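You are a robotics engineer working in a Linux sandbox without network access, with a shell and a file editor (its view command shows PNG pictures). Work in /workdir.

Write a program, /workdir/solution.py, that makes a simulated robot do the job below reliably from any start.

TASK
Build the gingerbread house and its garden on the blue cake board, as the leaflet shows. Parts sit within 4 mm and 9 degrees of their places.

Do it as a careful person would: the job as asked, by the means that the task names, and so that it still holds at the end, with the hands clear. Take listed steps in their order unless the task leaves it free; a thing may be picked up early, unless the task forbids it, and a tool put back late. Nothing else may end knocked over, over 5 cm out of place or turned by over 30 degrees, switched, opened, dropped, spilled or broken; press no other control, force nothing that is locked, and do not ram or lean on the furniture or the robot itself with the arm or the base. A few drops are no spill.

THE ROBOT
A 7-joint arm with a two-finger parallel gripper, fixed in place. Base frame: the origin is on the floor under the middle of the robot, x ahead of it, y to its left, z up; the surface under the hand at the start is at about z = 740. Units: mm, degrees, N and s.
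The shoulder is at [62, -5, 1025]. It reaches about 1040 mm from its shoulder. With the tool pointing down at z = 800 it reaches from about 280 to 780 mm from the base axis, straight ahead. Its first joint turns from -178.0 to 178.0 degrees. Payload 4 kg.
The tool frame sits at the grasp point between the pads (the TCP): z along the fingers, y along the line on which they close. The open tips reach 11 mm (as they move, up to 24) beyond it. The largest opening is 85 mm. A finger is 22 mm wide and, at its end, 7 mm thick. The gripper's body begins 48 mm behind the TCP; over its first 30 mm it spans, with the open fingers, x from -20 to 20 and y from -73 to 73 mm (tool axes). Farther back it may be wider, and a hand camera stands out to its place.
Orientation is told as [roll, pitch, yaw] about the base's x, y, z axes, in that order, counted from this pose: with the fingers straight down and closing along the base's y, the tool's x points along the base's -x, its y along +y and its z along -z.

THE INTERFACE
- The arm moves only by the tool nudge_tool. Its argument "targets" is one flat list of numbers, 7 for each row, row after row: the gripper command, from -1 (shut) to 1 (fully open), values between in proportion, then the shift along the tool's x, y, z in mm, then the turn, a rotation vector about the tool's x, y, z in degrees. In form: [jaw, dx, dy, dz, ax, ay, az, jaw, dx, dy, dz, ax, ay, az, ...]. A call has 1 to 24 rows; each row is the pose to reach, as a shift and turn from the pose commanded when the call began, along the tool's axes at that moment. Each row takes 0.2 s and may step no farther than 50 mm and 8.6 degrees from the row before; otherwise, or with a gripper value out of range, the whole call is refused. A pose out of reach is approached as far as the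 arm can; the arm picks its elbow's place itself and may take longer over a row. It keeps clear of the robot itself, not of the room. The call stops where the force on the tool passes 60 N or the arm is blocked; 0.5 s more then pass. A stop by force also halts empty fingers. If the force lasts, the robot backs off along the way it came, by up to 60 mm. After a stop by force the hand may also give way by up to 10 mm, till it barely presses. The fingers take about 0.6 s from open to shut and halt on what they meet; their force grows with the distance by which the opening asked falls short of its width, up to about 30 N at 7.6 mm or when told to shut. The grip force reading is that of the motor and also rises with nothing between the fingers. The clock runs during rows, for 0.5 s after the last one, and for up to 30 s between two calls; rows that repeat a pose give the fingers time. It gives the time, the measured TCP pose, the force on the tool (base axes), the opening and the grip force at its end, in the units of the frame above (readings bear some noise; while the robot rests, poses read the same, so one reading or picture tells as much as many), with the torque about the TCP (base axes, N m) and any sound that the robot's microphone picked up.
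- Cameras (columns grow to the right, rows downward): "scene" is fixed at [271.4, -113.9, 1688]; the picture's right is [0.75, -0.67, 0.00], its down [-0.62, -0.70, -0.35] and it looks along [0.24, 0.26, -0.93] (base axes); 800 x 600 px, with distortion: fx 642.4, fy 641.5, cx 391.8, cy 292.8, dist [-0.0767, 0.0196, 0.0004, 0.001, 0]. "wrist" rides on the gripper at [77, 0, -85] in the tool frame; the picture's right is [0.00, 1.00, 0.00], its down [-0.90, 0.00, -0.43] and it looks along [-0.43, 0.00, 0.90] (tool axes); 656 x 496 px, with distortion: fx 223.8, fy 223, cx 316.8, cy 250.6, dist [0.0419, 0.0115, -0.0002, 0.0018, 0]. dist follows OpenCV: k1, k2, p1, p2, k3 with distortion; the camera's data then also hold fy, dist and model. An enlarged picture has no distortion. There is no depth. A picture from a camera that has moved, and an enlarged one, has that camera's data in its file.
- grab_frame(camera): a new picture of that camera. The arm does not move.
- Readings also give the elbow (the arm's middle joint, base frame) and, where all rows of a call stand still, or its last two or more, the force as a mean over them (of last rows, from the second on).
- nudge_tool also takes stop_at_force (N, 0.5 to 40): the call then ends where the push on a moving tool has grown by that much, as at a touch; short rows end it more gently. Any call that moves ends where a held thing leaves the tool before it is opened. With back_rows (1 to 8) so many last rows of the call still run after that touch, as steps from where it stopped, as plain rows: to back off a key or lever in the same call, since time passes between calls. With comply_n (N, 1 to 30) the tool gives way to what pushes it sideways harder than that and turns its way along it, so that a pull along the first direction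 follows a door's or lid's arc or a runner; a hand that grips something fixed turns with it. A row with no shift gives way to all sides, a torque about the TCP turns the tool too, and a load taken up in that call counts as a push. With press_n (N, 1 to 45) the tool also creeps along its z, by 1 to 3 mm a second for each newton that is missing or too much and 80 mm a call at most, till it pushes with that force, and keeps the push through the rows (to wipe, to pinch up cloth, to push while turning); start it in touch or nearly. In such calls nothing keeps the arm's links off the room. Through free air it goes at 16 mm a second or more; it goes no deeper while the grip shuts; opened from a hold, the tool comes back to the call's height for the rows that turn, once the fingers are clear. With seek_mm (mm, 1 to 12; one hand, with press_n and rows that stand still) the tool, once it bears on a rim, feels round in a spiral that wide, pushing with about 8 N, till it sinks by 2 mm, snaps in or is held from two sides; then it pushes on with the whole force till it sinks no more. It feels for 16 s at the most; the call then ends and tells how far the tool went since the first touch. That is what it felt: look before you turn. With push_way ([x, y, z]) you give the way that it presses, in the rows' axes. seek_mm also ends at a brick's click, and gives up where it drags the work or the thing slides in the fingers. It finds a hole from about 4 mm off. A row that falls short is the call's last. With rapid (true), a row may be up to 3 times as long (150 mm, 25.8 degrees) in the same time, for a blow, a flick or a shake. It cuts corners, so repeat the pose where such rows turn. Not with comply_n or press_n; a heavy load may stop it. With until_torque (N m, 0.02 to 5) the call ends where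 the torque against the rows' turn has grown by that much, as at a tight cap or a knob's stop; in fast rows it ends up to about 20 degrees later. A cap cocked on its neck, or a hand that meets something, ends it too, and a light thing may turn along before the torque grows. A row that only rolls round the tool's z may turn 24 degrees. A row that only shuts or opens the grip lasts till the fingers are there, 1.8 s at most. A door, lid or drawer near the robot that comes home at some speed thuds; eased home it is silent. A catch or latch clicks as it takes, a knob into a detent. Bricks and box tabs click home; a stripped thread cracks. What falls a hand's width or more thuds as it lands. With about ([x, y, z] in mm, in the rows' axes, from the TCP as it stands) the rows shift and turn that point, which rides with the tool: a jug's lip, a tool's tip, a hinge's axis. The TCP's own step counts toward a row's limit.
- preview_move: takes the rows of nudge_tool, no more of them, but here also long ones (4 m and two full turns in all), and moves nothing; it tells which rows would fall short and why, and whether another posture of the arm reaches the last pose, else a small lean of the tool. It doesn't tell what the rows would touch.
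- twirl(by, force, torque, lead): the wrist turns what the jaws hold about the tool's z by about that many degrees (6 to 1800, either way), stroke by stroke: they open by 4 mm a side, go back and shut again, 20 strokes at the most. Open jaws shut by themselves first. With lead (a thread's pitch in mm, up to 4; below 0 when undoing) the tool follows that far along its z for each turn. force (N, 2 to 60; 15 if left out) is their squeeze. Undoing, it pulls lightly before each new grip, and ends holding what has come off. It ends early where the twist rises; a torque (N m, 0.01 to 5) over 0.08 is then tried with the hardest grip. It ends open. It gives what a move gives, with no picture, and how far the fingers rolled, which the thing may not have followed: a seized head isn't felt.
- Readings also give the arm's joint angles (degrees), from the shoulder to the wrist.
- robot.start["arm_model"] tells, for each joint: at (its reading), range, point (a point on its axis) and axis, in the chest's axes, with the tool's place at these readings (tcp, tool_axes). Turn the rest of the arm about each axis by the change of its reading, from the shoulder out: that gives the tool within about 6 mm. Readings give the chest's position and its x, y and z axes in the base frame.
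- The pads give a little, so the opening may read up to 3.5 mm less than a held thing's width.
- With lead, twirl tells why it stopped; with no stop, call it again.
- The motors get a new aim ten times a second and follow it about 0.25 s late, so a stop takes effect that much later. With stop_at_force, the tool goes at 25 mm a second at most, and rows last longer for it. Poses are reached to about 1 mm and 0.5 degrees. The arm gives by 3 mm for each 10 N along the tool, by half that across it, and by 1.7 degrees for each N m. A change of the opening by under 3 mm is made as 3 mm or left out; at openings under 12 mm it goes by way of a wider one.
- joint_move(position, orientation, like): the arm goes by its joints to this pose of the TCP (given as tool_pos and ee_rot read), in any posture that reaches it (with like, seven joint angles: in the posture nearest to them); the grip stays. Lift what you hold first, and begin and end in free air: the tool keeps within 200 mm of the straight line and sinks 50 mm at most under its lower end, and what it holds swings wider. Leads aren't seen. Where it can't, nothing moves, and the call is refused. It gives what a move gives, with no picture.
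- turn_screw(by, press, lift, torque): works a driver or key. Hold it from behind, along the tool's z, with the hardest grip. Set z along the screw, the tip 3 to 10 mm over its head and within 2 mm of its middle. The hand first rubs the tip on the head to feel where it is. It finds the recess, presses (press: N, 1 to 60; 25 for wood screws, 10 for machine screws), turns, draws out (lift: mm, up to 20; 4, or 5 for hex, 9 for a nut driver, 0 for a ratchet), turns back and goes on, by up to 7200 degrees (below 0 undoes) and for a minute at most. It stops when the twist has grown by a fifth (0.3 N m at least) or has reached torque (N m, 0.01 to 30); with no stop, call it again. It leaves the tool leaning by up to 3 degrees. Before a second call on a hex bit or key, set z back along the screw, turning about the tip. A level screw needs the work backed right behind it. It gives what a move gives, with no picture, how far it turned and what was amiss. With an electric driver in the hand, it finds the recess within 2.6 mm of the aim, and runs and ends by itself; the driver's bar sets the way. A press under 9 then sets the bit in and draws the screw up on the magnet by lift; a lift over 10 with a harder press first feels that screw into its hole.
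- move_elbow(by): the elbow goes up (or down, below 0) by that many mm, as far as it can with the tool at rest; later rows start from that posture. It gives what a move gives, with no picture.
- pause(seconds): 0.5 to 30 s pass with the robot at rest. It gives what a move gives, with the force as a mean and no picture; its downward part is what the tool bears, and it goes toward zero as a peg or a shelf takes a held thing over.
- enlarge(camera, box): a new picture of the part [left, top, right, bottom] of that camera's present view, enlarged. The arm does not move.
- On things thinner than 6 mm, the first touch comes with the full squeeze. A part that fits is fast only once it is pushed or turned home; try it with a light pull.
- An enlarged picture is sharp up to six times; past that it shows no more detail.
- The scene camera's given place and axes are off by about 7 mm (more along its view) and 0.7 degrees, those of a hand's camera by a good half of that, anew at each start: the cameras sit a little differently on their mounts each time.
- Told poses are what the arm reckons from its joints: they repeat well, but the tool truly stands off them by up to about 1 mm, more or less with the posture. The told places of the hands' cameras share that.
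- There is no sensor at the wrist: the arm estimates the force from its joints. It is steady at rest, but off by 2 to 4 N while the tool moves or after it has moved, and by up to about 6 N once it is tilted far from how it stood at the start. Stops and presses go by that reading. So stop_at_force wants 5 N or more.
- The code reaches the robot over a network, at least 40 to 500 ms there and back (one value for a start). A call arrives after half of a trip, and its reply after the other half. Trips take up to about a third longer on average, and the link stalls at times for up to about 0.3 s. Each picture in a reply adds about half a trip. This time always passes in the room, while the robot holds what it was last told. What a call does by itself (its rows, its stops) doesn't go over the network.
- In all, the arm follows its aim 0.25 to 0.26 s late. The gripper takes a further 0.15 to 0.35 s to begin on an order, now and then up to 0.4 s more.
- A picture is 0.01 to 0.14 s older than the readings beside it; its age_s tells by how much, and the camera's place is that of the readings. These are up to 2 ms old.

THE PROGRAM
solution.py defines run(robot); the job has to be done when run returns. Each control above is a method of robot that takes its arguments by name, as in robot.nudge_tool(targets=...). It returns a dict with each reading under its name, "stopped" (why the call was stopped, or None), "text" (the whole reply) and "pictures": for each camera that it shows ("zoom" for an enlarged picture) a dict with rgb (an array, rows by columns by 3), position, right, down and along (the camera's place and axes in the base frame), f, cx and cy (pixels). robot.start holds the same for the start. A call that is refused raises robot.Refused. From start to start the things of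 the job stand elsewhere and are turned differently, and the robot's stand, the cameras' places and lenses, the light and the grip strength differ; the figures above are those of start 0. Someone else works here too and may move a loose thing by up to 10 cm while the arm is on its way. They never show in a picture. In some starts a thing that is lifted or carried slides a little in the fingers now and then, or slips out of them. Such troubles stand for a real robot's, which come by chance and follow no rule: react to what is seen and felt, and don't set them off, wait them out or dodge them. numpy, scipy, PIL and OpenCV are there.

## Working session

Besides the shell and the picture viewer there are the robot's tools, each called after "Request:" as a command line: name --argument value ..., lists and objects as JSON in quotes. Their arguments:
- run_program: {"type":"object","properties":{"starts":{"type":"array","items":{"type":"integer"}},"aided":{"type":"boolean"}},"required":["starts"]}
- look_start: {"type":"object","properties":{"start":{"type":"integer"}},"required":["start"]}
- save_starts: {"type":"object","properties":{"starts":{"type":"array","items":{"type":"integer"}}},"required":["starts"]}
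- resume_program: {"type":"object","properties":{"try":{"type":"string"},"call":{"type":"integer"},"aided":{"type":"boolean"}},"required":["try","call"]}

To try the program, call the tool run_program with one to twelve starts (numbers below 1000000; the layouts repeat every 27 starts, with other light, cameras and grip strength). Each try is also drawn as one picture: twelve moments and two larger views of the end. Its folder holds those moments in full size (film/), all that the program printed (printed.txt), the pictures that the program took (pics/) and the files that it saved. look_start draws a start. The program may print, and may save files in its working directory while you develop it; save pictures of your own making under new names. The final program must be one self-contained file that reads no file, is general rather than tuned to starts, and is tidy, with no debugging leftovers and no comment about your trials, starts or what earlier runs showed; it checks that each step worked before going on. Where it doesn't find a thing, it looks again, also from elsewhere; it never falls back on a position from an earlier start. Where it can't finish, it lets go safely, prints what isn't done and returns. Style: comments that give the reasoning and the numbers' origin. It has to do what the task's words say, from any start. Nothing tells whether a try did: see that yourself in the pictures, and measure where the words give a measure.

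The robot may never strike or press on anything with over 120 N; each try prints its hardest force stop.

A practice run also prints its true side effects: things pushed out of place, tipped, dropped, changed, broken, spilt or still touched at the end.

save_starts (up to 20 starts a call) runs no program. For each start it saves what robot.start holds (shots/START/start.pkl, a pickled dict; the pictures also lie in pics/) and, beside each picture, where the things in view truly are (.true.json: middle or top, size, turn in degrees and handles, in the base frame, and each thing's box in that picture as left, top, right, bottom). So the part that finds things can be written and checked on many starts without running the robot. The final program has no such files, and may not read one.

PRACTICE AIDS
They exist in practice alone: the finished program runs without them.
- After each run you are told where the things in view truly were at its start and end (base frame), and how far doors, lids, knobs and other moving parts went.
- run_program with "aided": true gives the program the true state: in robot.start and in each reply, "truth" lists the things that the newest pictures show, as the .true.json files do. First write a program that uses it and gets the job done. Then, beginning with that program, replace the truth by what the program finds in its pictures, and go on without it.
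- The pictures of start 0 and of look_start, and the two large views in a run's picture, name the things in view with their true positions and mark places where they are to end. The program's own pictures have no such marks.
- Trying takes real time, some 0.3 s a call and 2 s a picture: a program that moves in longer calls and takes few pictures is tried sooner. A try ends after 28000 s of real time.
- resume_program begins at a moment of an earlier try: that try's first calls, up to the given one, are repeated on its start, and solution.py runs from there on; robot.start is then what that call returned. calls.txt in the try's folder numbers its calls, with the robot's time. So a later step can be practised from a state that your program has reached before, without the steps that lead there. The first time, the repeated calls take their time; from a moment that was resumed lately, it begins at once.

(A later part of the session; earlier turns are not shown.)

View /tmp/m.jpg

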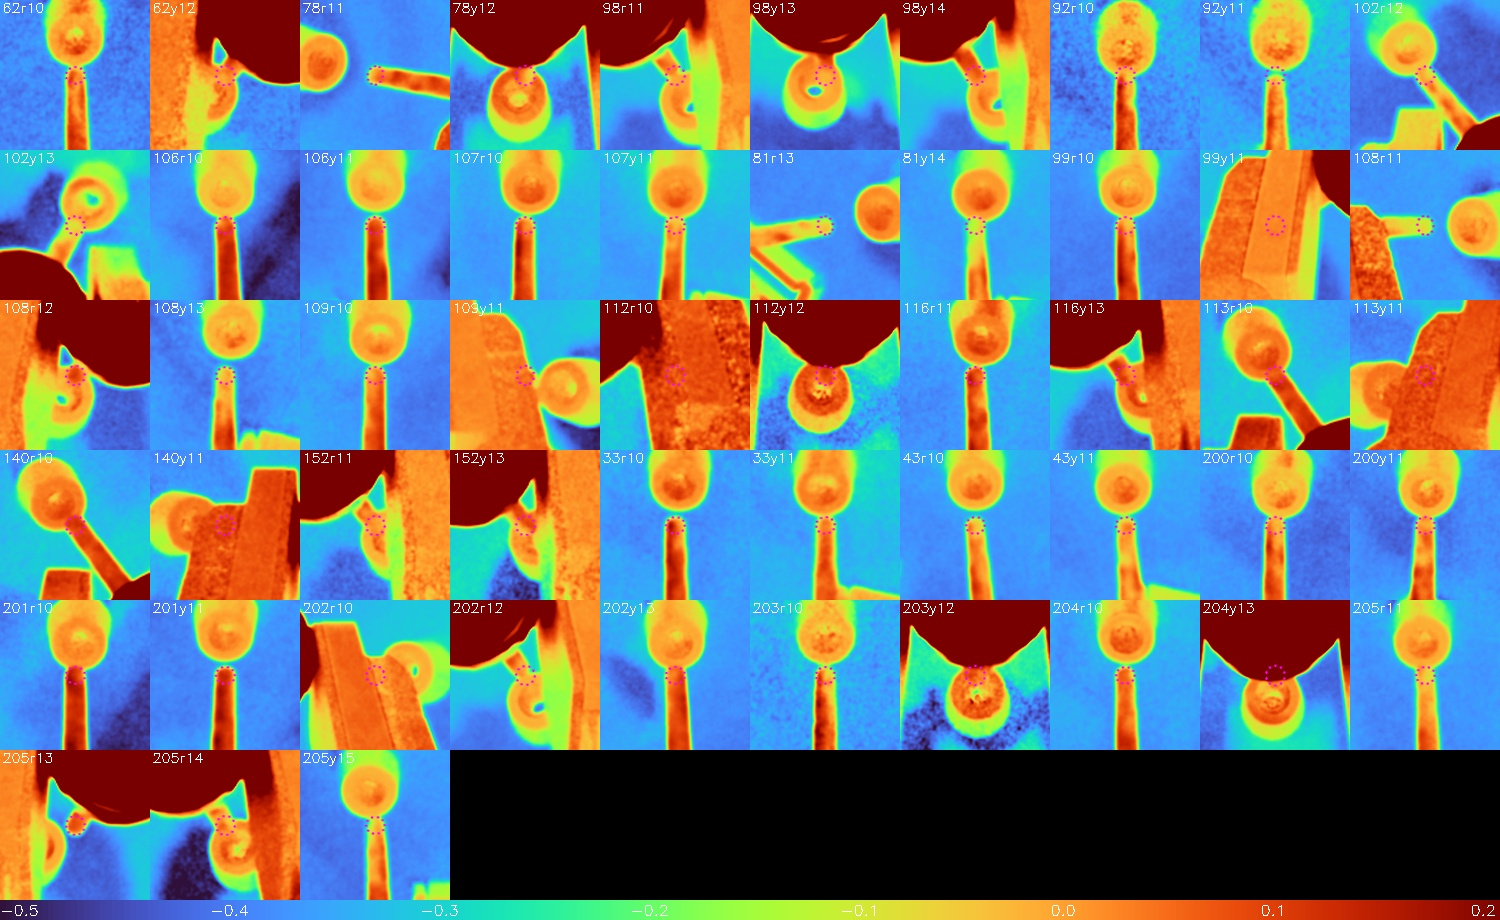

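```bash
cd /workdir && cat src/b_models.py src/h_planner.py; grep -n "def \|^class " src/a_geom.py
```

```text
from a_geom import *  # DEV

# ------------------------------------------------------------------ the hand

PAD = 7.0          # a finger's thickness at its end
LINK = 57.1        # the length of the links on which a finger swings


def tip(opening):
    """How far the finger tips reach past the TCP: 11 mm when open, 24 when shut."""
    return 0.94 * np.sqrt(LINK ** 2 - (opening / 2 - 5.2) ** 2) - 29.6


def link(a, b, radius):
    """The outline of a bar with round ends."""
    way = np.degrees(np.arctan2(b[1] - a[1], b[0] - a[0]))
    return arc(a, radius, way + 90, way + 270, 4) + arc(b, radius, way - 90, way + 90, 4)


@lru_cache(maxsize=None)
def fingers(opening):
    """Both fingers with their four-bar linkages, in the tool frame."""
    y, z = opening / 2, tip(opening)
    swing = 33.4 - np.degrees(np.arcsin((y - 5.2) / LINK))
    knee = arc((30.6, -83.1), 31.8, swing, swing, 1)[0]
    pad = [(-11, z - 37.5), (11, z - 37.5), *arc((7, z - 4), 4, 0, 90, 3), *arc((-7, z - 4), 4, 90, 180, 3)]
    back = [(y + 5, z - 5), (y + 13, z - 5), (y + 15, z - 36), (y + 27, z - 45), (y + 25, z - 56), (y + 5, z - 46)]
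    bars = ((back, 7.5), (link((y + 7.8, z - 44.4), (12.7, -76.6), 6.5), 18.5),
            (link((y + 25.7, z - 50.9), knee, 6.5), 13.5), (link(knee, (30.6, -83.1), 8), 13.5))
    shapes = []
    for side in (-1, 1):
        shapes.append(Shape(pad, PAD / 2, None, pose((0, side * (y + PAD / 2), 0))))
        shapes += [Shape(outline, half, None, pose(z=90 * side)) for outline, half in bars]
    return Solid(shapes)


# The gripper's base, the wrist, the hand camera and the module behind it.
WRIST = Solid([
    Shape([(0, -66), (20, -66), (39, -80), (39, -145), (48, -150), (48, -330), (0, -330)], None, None),
    block(35, 103, -20, 20, -125, -76, None),
    block(35, 80, -48, 48, -175, -140, None),
])
WRIST_LENGTH = 310     # from the TCP to the middle of the wrist
CAMERA = (77, 0, -85)


@lru_cache(maxsize=None)
def finger_tips(opening):
    """Points on the rims of the pads' ends."""
    rim = [*arc((7, -4), 4, 0, 90, 2), (3.5, 0), (0, 0), (11, -9), (11, -14), (11, -19)]
    return np.array([(sx * x, sy * (opening / 2 + y), tip(opening) + z)
                     for x, z in rim for y in (0, PAD / 2, PAD) for sx in (-1, 1) for sy in (-1, 1)])


@lru_cache(maxsize=None)
def hand_points(opening):
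    return np.r_[fingers(opening).skin(5)[0], WRIST.skin(12)[0]]


# ------------------------------------------------------------------ the kit
# Sizes are those of the kit's parts. A plate's frame is at the middle of its foot,
# with z up and y through its thickness.

THICK = 7.0
TABLE_TOP = 740.0
SOCKET_TOP = 14.4


def plate(right, colour="ginger"):
    return Solid([Shape(mirrored(right), THICK / 2, colour)])


def rails(at, half, colour):
    """Two chamfered rails that leave 0.55 mm on each side of a plate."""
    profile = [(4.05, 0), (7.6, 0), (7.6, 9.3), (5.5, 9.3), (4.05, 7.5)]
    return [Shape(profile, half, colour, at @ pose(z=turn)) for turn in (90, -90)]


def stops(at, x):
    """The two blocks that close a slot's ends."""
    return [block(x, x + 2.35, -7.55, 7.55, 0, 7.4, "white").moved(at @ pose(z=turn)) for turn in (0, 180)]


def socket(at, colour):
    return [Shape([(2.8, 0), (7.7, 0), (6.5, SOCKET_TOP), (3.9, SOCKET_TOP), (2.8, 10.7)], None, colour, at)]


# Places on the board: its frame is at the middle of its top, y from the garden to the house.
HOUSE = pose((0, 52, 0))
FRONT, BACK = (HOUSE @ pose((0, y, 0)) for y in (-39, 39))
WALLS = [HOUSE @ pose((x, 0, 0), z=90) for x in (-44, 44)]
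TREE = pose((-88, -32, 0))
FIGURE_SLOT = pose((82, -30, 0))
FENCE_SLOTS = [pose((x, -98, 0)) for x in (-72, 72)]
SOCKETS = [pose((x, -58, 0)) for x in (-24, 24)]

BOARD_THICK = 14.0
BOARD_TOP = TABLE_TOP + BOARD_THICK
# The slab's rim is rounded, so that its upper edge shows 1.7 mm under the top.
BOARD = Solid([block(-129.7, 129.7, -117.2, 117.2, -BOARD_THICK, -1.7, "blue"),
               block(-127, 127, -114.5, 114.5, -2, 0, "edgeless")] + sum(
    [rails(at, 32.9, "white") + stops(at, 52.4) for at in (FRONT, BACK)]
    + [rails(at, 24.8, "white") for at in WALLS]
    + [rails(TREE @ pose((x, 0, 0)), 10.35, "white") for x in (-18.55, 18.55)] + [stops(TREE, 30.4)]
    + [rails(FIGURE_SLOT, 18.7, "white") + stops(FIGURE_SLOT, 20.3)]
    + [rails(at, 31.9, "white") + stops(at, 33.4) for at in FENCE_SLOTS]
    + [socket(at, "white") for at in SOCKETS], []))

# The two holders: frames at the middle of their tops, x along their length.
HOLDER_THICK = 10.0
HOLDER_SLAB = block(-162.5, 162.5, -67.5, 67.5, -HOLDER_THICK, 0, "wood")
SLOTS = [pose((45 * k, 0, 0), z=90) for k in range(-3, 4)]
FENCE_RESTS = [pose((x, 0, 0), z=90) for x in (-140, -98)]
ROOF_RESTS = [pose((x, 0, 0)) for x in (-35, 57)]
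STICK_RESTS = [pose((135, y, 0)) for y in (-46, 46)]
SLOTTED = Solid([HOLDER_SLAB] + sum([rails(at, 32, "wood") for at in SLOTS], []))
FLAT = Solid([HOLDER_SLAB] + sum([rails(at, 30, "wood") for at in FENCE_RESTS]
                                 + [socket(at, "wood") for at in STICK_RESTS], []))

# The room that the leaflet takes up: an A3 card that leans back by 27 degrees on its stand.
# Its frame is at the middle of its lower edge, y away from the reader.
LEAFLET = Solid([Shape([(-3, 0), (195, 0), (140, 272), (130, 272)], 218, None, pose(z=90))])

GABLE = [(50, 0), (50, 48.4), (59.2, 55.0), (66.5, 64.3), (62.8, 66.7), (57.3, 61.2), (0, 106)]
TIERS = [(29, 0), (29, 11.5), (19.6, 28.2), (24.3, 28.2), (14.7, 47.4), (18.8, 47.4)]
PITCH = 38.0       # of the gables' slopes
STICK = 57.0       # from the middle of a lollipop's head to the end of its stick

WINDOW = plate(GABLE)
DOOR = plate(arc((0, 34.2), 13.1, 90, 0, 6) + [(13.1, 0)] + GABLE)
SIDE = plate([(34.5, 0), (34.5, 62)])
FORKED = plate(TIERS + [(9.8, 66), (6.1, 66), (4.15, 62.4), (4.15, 34), (0, 34)], "green")
POINTED = plate([(0, 35.7), (4.15, 35.7), (4.15, 3.6), (6.1, 0)] + TIERS + [(0.3, 86)], "green")
FIGURE = plate([(0, 19), (5.4, 0), (18.9, 0), (18.9, 11), (11, 29), (11, 36)] + arc((20.3, 40.7), 4.7, -90, 90, 6)
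               + [(5, 47.5)] + arc((0, 56.8), 11, -50, 90, 8))
FENCE = plate([(32, 0), (32, 26.4), (24, 33.2), (16, 26.4), (8, 33.2), (0, 26.4)])
ROOF = Solid([block(-34.6, 34.6, -54, 54, 0, THICK, "ginger"),
              Shape([(0, 7), (8.9, 7), (8.7, 19), (7.4, 22.5), (4.5, 25.3), (0, 25.3)], None, "red")])
CHIMNEY = Solid([Shape(mirrored([(0, 12.3), (15.9, 0), (15.9, 33.3)]), 10.9, "ginger"),
                 block(-16.2, 16.2, -11.2, 11.2, 33.3, 36.5, "white")])


def lollipop(colour):
    """Its frame is at the middle of the head, with the stick along -z."""
    band = Shape([(0, -2.6), (11, -2.6), (11, 2.6), (0, 2.6)], None, colour)
    stick = Shape([(0, -STICK), (2, -STICK), (2, -9), (0, -9)], None, "white")
    return Solid([Ball(10.1, colour), band, stick])
from g_finder import *  # DEV

# ------------------------------------------------------------------ choosing how to hold a part

STANDOFF = pose((0, 0, -45))    # where the open hand waits, from the pose of a grip
STEEPEST = 67                   # beyond this tilt the wrist would come down on the table
REGRIP = 4                      # the cost of putting a part down for a new grip
AWKWARD = 20                    # the cost beyond which it may pay to move a neighbour first
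DEAREST = 50                    # the cost beyond which a move isn't worth trying


def tightness(gap):
    """The cost of passing things by so many mm; poses are known to about one."""
    return np.where(gap > 1.2, ((5 - gap) / 2.5) ** 2, np.inf)


def lean(tools):
    return angle(tools[..., :3, 2], -Z)


class Move:
    """A grip, and where the part is to go with it: a pose in the frame of a base."""

    def __init__(self, cost, grip=None, base=None, place=None):
        self.cost, self.grip, self.base, self.place = cost, grip, base, place

    def __bool__(self):
        """A move without a grip stands for none at all, at the most that one may cost."""
        return self.grip is not None


class Planner:
    """Weighs the grips that suit both ends of a move. Costs are plain numbers, about 1
    for each thing that is rather awkward, and infinite for what can't be done."""

    def __init__(self, bench):
        self.bench, self.arm = bench, bench.arm
        self.failures = collections.Counter()

    def effort(self, tools, lift):
        """What it costs the arm to work at these poses, stand off from them and lift."""
        chain, tilt = self.arm.chain, lean(tools)
        # The camera should look down on the work, not along the table.
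        glance = angle(apply(tools, [(0, 0, 40)])[:, 0] - (tools @ self.arm.camera)[:, :3, 3], -Z)
        cost = (tilt / 50) ** 2 + ((tilt - 48).clip(0) / 7) ** 2 + ((glance - 35).clip(0) / 25) ** 2
        cost[tilt > STEEPEST] = np.inf
        left = np.isfinite(cost)
        if left.any():
            poses = np.concatenate([shifted(tools[left], lift * Z), tools[left], tools[left] @ STANDOFF])
            q, reached = chain.solve(poses, roll=168)
            bend, roll = np.degrees(q[:, 5:]).T
            # The arm is least exact when its elbow or its wrist is straight.
            strain = (1.5 + chain.stretch(poses) / 25).clip(0) ** 2 + (1.5 - np.abs(bend) / 12).clip(0) ** 2
            # The last joint stops at 175 degrees, and how far it has to turn also depends on the elbow.
            strain += (roll / 150) ** 6 + ((np.abs(roll) - 145).clip(0) / 7) ** 2
            cost[left] += np.where(reached, strain, np.inf).reshape(3, -1).mean(0)
        return cost

    def crowding(self, part, T, grip):
        """What it costs to have the hand so near to things, with the part at T: open on its
        way in and out, and shut on its way up and down."""
        bench, tool = self.bench, T @ grip.T
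        others = bench.around(part)
        opened = [tool @ shifted(np.eye(4), share * STANDOFF[:3, 3]) for share in (0, 0.2, 0.45, 0.7, 1)]
        opened += [shifted(opened[-1], height * Z) for height in (20, 45, 80)]
        shut = [shifted(tool, height * Z) for height in (0, 10, 25, 50, 80)]
        hand = apply(np.array(opened), hand_points(grip.wide)).reshape(-1, 3)
        gap = min(room(hand, others + [(part.solid, T)]),
                  room(apply(np.array(shut), hand_points(round(grip.width))).reshape(-1, 3), others))
        # Off the board and the holders, nothing is known of what lies about.
        low = hand[(hand[:, 2] < CLUTTER) & (np.linalg.norm(hand - T[:3, 3], axis=1) > 50)]
        for slab in bench.slabs:
            low = low[~slab.under(low, 15)]
        return tightness(gap) + (CLUTTER - low[:, 2].min(initial=CLUTTER)) / 15

    def holds(self, part, T):
        """The ways to take a part that rests at T, best first: for each the least that it can
        cost, the grip, and a function that works out the full cost, which is slow."""
        ways = part.kind.grips
        ways = [g for g, tilt in zip(ways, lean(T @ np.array([g.T for g in ways]))) if tilt < STEEPEST]
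        if not ways:
            return []
        # The finger tips alone rule out most grips in a tight spot. Shut, they may only touch the part.
        tools, own = T @ np.array([g.T for g in ways]), [(part.solid, T)]
        opened = apply(tools, [finger_tips(g.wide) for g in ways])
        shut = apply(np.array([g.T for g in ways]), [finger_tips(round(g.width)) for g in ways])
        tight = tightness(room(opened, self.bench.around(part) + own))
        tight[part.solid.distance(shut, 1).min(-1) < -1.2] = np.inf
        costs = np.array([g.cost + self.failures[part, g] for g in ways])
        best = np.argsort(costs + tight)[:500]
        costs[best] += self.effort(tools[best], 30)
        found = [(costs[i] + tight[i], ways[i], lru_cache(lambda i=i: costs[i] + self.crowding(part, T, ways[i])))
                 for i in best if np.isfinite(costs[i] + tight[i])]
        return sorted(found, key=lambda hold: hold[0])

    def choose(self, part, holds, base, place, limit):
        """The cheapest move under a limit that takes a part to a place with one of the holds."""
        places = place @ part.kind.flips
        ends, best = base.T @ places, Move(limit)
        # Each term can only add to the cost, so the slow ones are left out where it is too high already.
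        for least, grip, full in holds:
            if least >= best.cost - 0.1:
                break
            blind = grip.blind if base is self.bench.board else 0
            if lean(ends @ grip.T).min() < STEEPEST and least + blind < best.cost - 0.1 > full() + blind:
                costs = full() + blind + self.effort(ends @ grip.T, part.kind.stages[0] + 5)
                for j in np.argsort(costs):
                    if costs[j] < best.cost - 0.1:
                        option = Move(costs[j] + self.crowding(part, ends[j], grip), grip, base, places[j])
                        best = min(best, option, key=lambda move: move.cost)
        return best

    def stopovers(self, part):
        """Free places to put a part down, as (base, place): the holders' slots for a plate, and
        the flat holder, if possible its middle, in any stance in which the part doesn't topple."""
        bench, kind = self.bench, part.kind

        def free(base, places):
            return [(base, S) for S in places if room(surface(part.solid, base.T @ S), bench.around(part, base)) > 4]

        found, skin = [], part.solid.skin(2)[0]
        stances = kind.stances[1:] if kind.flat else kind.stances
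        for x in (10, 70, -45):
            if len(found) < 6:
                places = spun(part.solid.middle * [1, 1, 0], [x * X], 45, stances)
                found += free(bench.flat, [shifted(S, -apply(S, skin)[:, 2].min() * Z) for S in places])
        return free(bench.slotted, SLOTS) + free(bench.flat, FENCE_RESTS) + found if kind.flat else found

    def present_holds(self, part):
        return [(0.0, self.bench.grip, lambda: 0.0)] if self.bench.held else self.holds(part, part.T)

    def plan(self, part, limit=DEAREST):
        """The next move for a part: to its place if one grip can do that, or else to a
        stopover from which another grip can. Its cost is that of the whole way."""
        board, holds = self.bench.board, self.present_holds(part)
        move = self.choose(part, holds, board, part.goal, limit)
        for base, place in self.stopovers(part) if move.cost > 2 * REGRIP else []:
            first = self.choose(part, holds, base, place, move.cost - REGRIP)
            if first:
                onward = self.holds(part, base.T @ place)
                second = self.choose(part, onward, board, part.goal, move.cost - REGRIP - first.cost)
                if second:
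                    move = first
                    move.cost += REGRIP + second.cost
        move and log("plan", part.name, move.cost, move.base.name, "w", move.grip.width, "tilts", *[lean(T @ move.grip.T) for T in (part.T, move.base.T @ move.place)])  # DEV
        return move

    def aside(self, part, limit=DEAREST):
        """The easiest move that takes a part out of the way."""
        holds, move = self.present_holds(part), Move(limit)
        for base, place in self.stopovers(part):
            move = self.choose(part, holds, base, place, move.cost) or move
        return move

    def loose(self, part):
        """The other parts that aren't built in yet, nearest first."""
        bench = self.bench
        parts = [p for p in bench.parts if p is not part and p.T is not None and not bench.in_place(p)]
        return sorted(parts, key=lambda p: apart(p.T, part.T)[0])

    def blocker(self, part):
        """A loose part that is where this one is to go, or None."""
        points = apply(self.bench.board.T @ part.goal, part.solid.skin(3)[0])
        return next((p for p in self.loose(part) if p.solid.distance(apply(inv(p.T), points), 5).min() < 1.5), None)

    def hindrance(self, part, cost):
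        """A loose part nearby without which this one's move would cost much less, or None."""
        for other in self.loose(part)[:3] if cost > AWKWARD else []:
            T, other.T = other.T, None
            freed = self.plan(part, cost - 2 * REGRIP)
            other.T = T
            if freed and self.aside(other, cost - 2 * REGRIP):
                return other
        return None

    def entry(self, part, target):
        """The tool's poses along that way into the held part's place which suits the arm best."""
        bench, chain = self.bench, self.arm.chain

        def cost(tools):
            q, reached = chain.solve(tools, roll=170)
            hand = apply(tools, hand_points(round(bench.grip.width))).reshape(-1, 3)
            return not reached.all(), -min(room(hand, bench.around()), 3), np.abs(q[:, 5:] - [1.2, 0]).max(0).sum()

        return min((target @ np.array(way) @ inv(bench.in_hand) for way in part.entries), key=cost, default=[])
17:def pose(at=(0, 0, 0), x=0, y=0, z=0):
25:def twist(v):
33:def untwist(T):
37:def inv(T):
41:def apply(T, points):
47:def shifted(T, by):
53:def unit(v):
57:def angle(a, b):
61:def apart(A, B):
67:def heading(T):
71:def between(A, B, share):
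78:class Shape:
85:    def __init__(self, outline, half, colour, at=None):
102:    def moved(self, T):
107:    def _sample_edges(self, step):
115:        def lift(v, y=0.0):
137:    def _flat_distance(self, u):
154:    def local_distance(self, p):
160:    def hides(self, points, eye, depth):
177:    def contour(self, eye):
188:    def _straight_edges(self, e):
202:    def _round_edges(self, e):
211:    def facets(self):
219:    def skin(self, step):
236:class Ball(Shape):
237:    def __init__(self, radius, colour, at=None):
241:    def _round_edges(self, e):
249:def arc(centre, radius, start, end, n):
254:def mirrored(right):
259:def block(x0, x1, y0, y1, z0, z1, colour):
263:class Solid:
266:    def __init__(self, shapes):
273:    def distance(self, points, cap):
287:    def hides(self, points, eye, depth):
298:    def skin(self, step):
307:    def patches(self, count):
316:def joined(things):
```

```bash
cd /workdir && sed -n '/def hides/,/^    def [a-z]*(self.*):$/p' src/a_geom.py | head -60; sed -n '/^class Solid/,$p' src/a_geom.py; sed -n '1,75p' src/a_geom.py; cat src/z_dev.py dev/lolli.py
```

```text
    def hides(self, points, eye, depth):
        """Whether the line from each point to the eye goes over depth into the shape."""
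        p = apply(self.back, points)
        d = apply(self.back, eye) - p
        length = np.linalg.norm(d, axis=1)
        d = d / length[:, None] + 1e-9
        grow = max(0.0, -depth)
        a, b = (self.low - grow - p) / d, (self.high + grow - p) / d
        near, far = np.minimum(a, b).max(1).clip(0.5), np.minimum(np.maximum(a, b).min(1), length)
        hidden = far > near
        i = np.flatnonzero(hidden)
        if len(i):
            n = int(np.clip((far - near)[i].max() / 1.5, 6, 40))
            s = near[i, None] + (far - near)[i, None] * (np.arange(n) + 0.5) / n
            hidden[i] = self.local_distance(p[i, None] + s[..., None] * d[i, None]).min(1) < -depth
        return hidden

    def contour(self, eye):
    def hides(self, points, eye, depth):
        way = unit(eye - points)
        along = np.sum((self.middle - points) * way, 1).clip(0)
        miss = np.linalg.norm(points + way * along[:, None] - self.middle, axis=1)
        i = np.flatnonzero(miss < self.radius + max(0, -depth))
        hidden = np.zeros(len(points), bool)
        for s in self.shapes if len(i) else []:
            hidden[i] |= s.hides(points[i], eye, depth)
        return hidden

    @lru_cache(maxsize=None)
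    def skin(self, step):
class Solid:
    """A rigid set of shapes."""

    def __init__(self, shapes):
        self.shapes = shapes
        corners = np.concatenate([s.corners for s in shapes])
        self.low, self.high = corners.min(0), corners.max(0)
        self.middle = (self.low + self.high) / 2
        self.radius = np.linalg.norm(self.high - self.middle)

    def distance(self, points, cap):
        """Signed distance of points in the solid's frame, or cap where it is more."""
        d = np.full(points.shape[:-1], float(cap))
        near = np.all((points > self.low - cap) & (points < self.high + cap), -1)
        if near.any():
            p = points[near]
            best = np.full(len(p), float(cap))
            for s in self.shapes:
                i = np.all((p > s.corners.min(0) - cap) & (p < s.corners.max(0) + cap), 1)
                if i.any():
                    best[i] = np.minimum(best[i], s.local_distance(apply(s.back, p[i])))
            d[near] = best
        return d

    def hides(self, points, eye, depth):
        way = unit(eye - points)
        along = np.sum((self.middle - points) * way, 1).clip(0)
        miss = np.linalg.norm(points + way * along[:, None] - self.middle, axis=1)
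        i = np.flatnonzero(miss < self.radius + max(0, -depth))
        hidden = np.zeros(len(points), bool)
        for s in self.shapes if len(i) else []:
            hidden[i] |= s.hides(points[i], eye, depth)
        return hidden

    @lru_cache(maxsize=None)
    def skin(self, step):
        """Surface points and their colours."""
        sets = [s.skin(step) for s in self.shapes]
        points = np.concatenate(sets)
        colours = np.concatenate([np.full(len(p), s.colour) for p, s in zip(sets, self.shapes)])
        outer = self.distance(points, 1) > -0.8
        return points[outer], colours[outer]

    @lru_cache(maxsize=None)
    def patches(self, count):
        """So many points spread evenly over the surface, with their normals and colours."""
        points, colours = self.skin(max(1.0, self.radius / 40))
        chosen = np.random.default_rng(0).permutation(len(points))[:count]
        points = points[chosen]
        slope = [self.distance(points + 0.6 * way, 3) - self.distance(points - 0.6 * way, 3) for way in (X, Y, Z)]
        return points, unit(np.transpose(slope)), colours[chosen]


def joined(things):
    """One solid made of several (solid, pose) pairs."""
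    return Solid([s.moved(T) for solid, T in things for s in solid.shapes])
import collections
import contextlib
import copy
import itertools
from functools import lru_cache

import cv2
import numpy as np
from scipy.spatial.transform import Rotation

# ------------------------------------------------------------------ poses
# A pose is a 4 x 4 matrix; lengths are in mm and angles in degrees.

X, Y, Z = np.eye(3)


def pose(at=(0, 0, 0), x=0, y=0, z=0):
    """The pose at a point, turned about z, then its own y, then its own x."""
    T = np.eye(4)
    T[:3, :3] = Rotation.from_euler("ZYX", [z, y, x], degrees=True).as_matrix()
    T[:3, 3] = at
    return T


def twist(v):
    """The pose of a shift v[:3] and a rotation vector v[3:]."""
    T = np.eye(4)
    T[:3, :3] = Rotation.from_rotvec(v[3:], degrees=True).as_matrix()
    T[:3, 3] = v[:3]
    return T


def untwist(T):
    return np.r_[T[:3, 3], Rotation.from_matrix(T[:3, :3]).as_rotvec(degrees=True)]


def inv(T):
    return np.linalg.inv(T)


def apply(T, points):
    """Points carried by one pose, or by each of a stack of poses."""
    moved = np.asarray(points, float) @ np.swapaxes(T[..., :3, :3], -1, -2)
    return moved + (T[:3, 3] if T.ndim == 2 else T[..., None, :3, 3])


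def shifted(T, by):
    T = T.copy()
    T[..., :3, 3] += by
    return T


def unit(v):
    return v / np.linalg.norm(v, axis=-1, keepdims=True).clip(1e-9)


def angle(a, b):
    return np.degrees(np.arccos(np.clip(np.sum(unit(a) * unit(b), -1), -1, 1)))


def apart(A, B):
    """The distance and the turn between two poses."""
    v = untwist(inv(A) @ B)
    return np.linalg.norm(v[:3]), np.linalg.norm(v[3:])


def heading(T):
    return np.degrees(np.arctan2(T[1, 0], T[0, 0]))


def between(A, B, share):
    """The pose so far along the straight line and the shortest turn from A to B."""
    return A @ twist(untwist(inv(A) @ B) * share)


import json, time, os
_t0=time.process_time(); _state={'t':0,'n':0,'dir':'.'}
def _fmt(a):
    if type(a).__name__=='Fit':
        if a.T is None: return 'none'
        e=Rotation.from_matrix(a.T[:3,:3]).as_euler('ZYX',degrees=True)
        return 'q%.2f/%.2f s%.2f n%d at %s ypr %s'%(a.quality,a.weakest,a.support,a.count,np.round(a.T[:3,3],1),np.round(e,1))
    if isinstance(a,dict) and 'tool_pos' in a:
        _state['t']=a['t']; return '%s %s o%s g%s F%s q%s %s %s'%(a['tool_pos'],a['ee_rot'],a['opening'],a['grasp_force'],a['force'],[round(x) for x in a['joint angles']],a.get('stopped') or '',a.get('heard') or '')
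    if isinstance(a,np.ndarray): return str(np.round(a,2))
    if isinstance(a,(float,np.floating)): return '%.2f'%a
    return str(a)
def log(*a):
    np.set_printoptions(suppress=True,linewidth=200)
    s=' '.join(_fmt(x) for x in a)
    with open(_state['dir']+'/log.txt','a') as f: print('[%.0f/%.0f]'%(_state['t'],time.process_time()-_t0),s,file=f)
def record(view,picture,arm):
    _state['n']+=1; view.n=_state['n']; known=_state.setdefault('known',[]); b=_state.get('bench')
    for t in _truth():
        same=[k for k in known if k['name']==t['name']]; d=[np.linalg.norm(np.subtract(k['centre'],t['centre'])) for k in same]
        if b.held and _is(b.held,t) and np.linalg.norm(apply(arm.T@b.in_hand,b.held.solid.middle)-t['centre'])<25: continue
        if not same or min(d)>2.5 or abs(same[int(np.argmin(d))]['tilt']-t['tilt'])>4:
            if same and _state['n']>7: log('MOVED',t['name'],t['centre'],t['yaw'],t['tilt'],'pic',_state['n'])
            known.insert(0,t)
def _truth():
    t=_state.get('truth') or []
    return t.get('things',[]) if isinstance(t,dict) else t
def _is(part,t): return part.name.replace('left ','').replace('right ','') in t['name']
def true_err(part,bench):
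    B=[t for t in _truth() if 'board' in t['name']]; c=[t for t in _truth() if _is(part,t)]
    if not B or not c: return ''
    B=pose((*B[0]['centre'][:2],BOARD_TOP),z=heading(bench.board.T)); g=apply(part.goal,part.solid.middle)
    t=min(c,key=lambda t:np.linalg.norm(apply(B,g)-t['centre']))
    return 'TRUE %s tilt %s'%(np.round(apply(inv(B),t['centre'])-g,1),t['tilt'])
def true_off(part,T):
    if T is None: return ''
    c=[t for t in _truth() if _is(part,t)]
    if not c: return ''
    t=min(c,key=lambda t:np.linalg.norm(apply(T,part.solid.middle)-t['centre']))
    return 'true-est %s tilt %s/%.0f yaw %s/%.0f'%(np.round(apply(inv(T),t['centre'])-part.solid.middle,1),t['tilt'],angle(T[:3,2],Z),t['yaw'],heading(T))
def show(tag,views,items,bench=None):
    if not _state.get('show'): return
    for v in views:
        im=np.ascontiguousarray((255*(v.rgb[...,::-1]/255)**.75).astype(np.uint8))
        sets=[(s,T,v,[x for i,x in enumerate(items) if i!=j],(0,255,0)) for j,(s,T) in enumerate(items)]
        if bench is not None and bench.held:
            b=copy.copy(v); b.screens=v.screens[:1]; sets.append((*bench.screens(v.T@inv(bench.arm.camera))[1],b,items,(255,0,255)))
        for s,T,w,o,c in sets:
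            if np.linalg.norm(v.project(apply(T,s.middle))-v.size/2)>2000: continue
            e=Edges(s,T,w,o)
            for uv,r in zip(v.project(apply(T,e.p)),e.rim):
                if r or c[0]: cv2.circle(im,tuple(int(x) for x in np.round(uv*8)),6,c if r else (255,255,0),-1,cv2.LINE_AA,3)
        cv2.imwrite(_state['dir']+'/%03d_%s.jpg'%(v.n,tag.replace(' ','_')),im)
def _plain(x):
    if isinstance(x,dict): return {k:_plain(v) for k,v in x.items() if k not in ('rgb','text')}
    if isinstance(x,(list,tuple)): return [_plain(v) for v in x]
    if isinstance(x,np.ndarray): return x.tolist()
    return x
class Tape:
    def __init__(s,robot):
        s.r=robot; s.start=robot.start; s.Refused=robot.Refused; s.f=open('tape.txt','w'); print(json.dumps(_plain(robot.start)),file=s.f)
    def __getattr__(s,name):
        def call(**kw):
            try: r=getattr(s.r,name)(**kw)
            except s.Refused as ex:
                print(json.dumps((name,str(ex))),file=s.f,flush=True); raise
            print(json.dumps((name,_plain(r))),file=s.f,flush=True); _state['truth']=r.get('truth') or _state.get('truth'); return r
        return call
MODE='full'
def survey_only(B):
    import pickle
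    b=B.bench
    for p in b.parts:
        if p.base is None:
            try:
                if p.T is None: B.finder.seek(p)
                B.finder.study(p)
            except Setback as e: print(p.name,e)
    pickle.dump({t.name:(t.T,t.base and t.base.name) for t in b.things},open(_state['dir']+'/state.pkl','wb'))
def pinch_test(B):
    arm,b,P=B.arm,B.bench,B.planner
    for p in b.parts[4:6]: p.T=p.T
    for p in b.parts[9:11]:
        try:
            B.locate(p)
            for k in range(3):
                hs=[h for h in P.holds(p,p.T) if h[1].width==4]
                mv=P.choose(p,hs,b.flat,inv(b.flat.T)@p.T,60)
                if not mv: print('no move'); break
                B.carry(p,mv); P.failures[p,mv.grip]+=2
        except Setback as e: print(p.name,e); B.recover()
"""every try to put a lollipop in its socket"""
import sys,re,glob,numpy as np
first=int(sys.argv[1]); only=len(sys.argv)>2
n=0
for d in sorted(glob.glob('runs/*_start*')):
    if int(d[5:8])<first: continue
    try: L=[l.rstrip() for l in open(d+'/log.txt')]
    except: continue
    for i,l in enumerate(L):
        m=re.search(r'\] plan (red|yellow) lollipop \S+ board w (\S+) tilts (\S+) (\S+)',l)
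        if not m: continue
        j=next((k for k in range(i+1,len(L)) if re.search(r'\] (plan|SETBACK|left \d)',L[k])),len(L)-1)
        seg=L[i:j+1]
        offs=[k for k,s in enumerate(seg) if 'off by' in s]
        if not offs: continue
        arms=[s for s in seg[offs[-1]:] if '   arm' in s]
        def rd(s):
            g=float(re.search(r' g(\S+)',s)[1]); F=np.array(re.search(r'F\[(.*?)\]',s)[1].split(','),float)
            e=re.search(r'\[([^\[\]]*)\]\s*$',s); e=np.array(e[1].split(),float) if e else np.zeros(6)
            return g,F,e
        A=[rd(s) for s in arms[:3]]
        holds=[(re.search(r'n\d+ \[(.*?)\]',s)[1].split(),re.search(r'true-est \[(.*?)\] tilt (\S+)',s)) for s in seg if '] hold' in s]
        end=seg[-1]; ok='left' in end and 'SETBACK' not in end and float(end.split()[2])<3.3
        n+=1
        if only and ok: continue
        print(d[5:],m[1][0],'w%.1f t%2.0f/%2.0f'%(float(m[2]),float(m[3]),float(m[4])),'OK  ' if ok else 'MISS',
              ' '.join('dF%4.1f dg%4.1f e%.1f'%(b[1][2]-A[0][1][2],b[0]-A[0][0],np.linalg.norm(b[2][:3])) for b in A[1:]),
              '|',' '.join('%s,%s'%(h[0][0],h[0][4]) for h in holds))
print(n)
```

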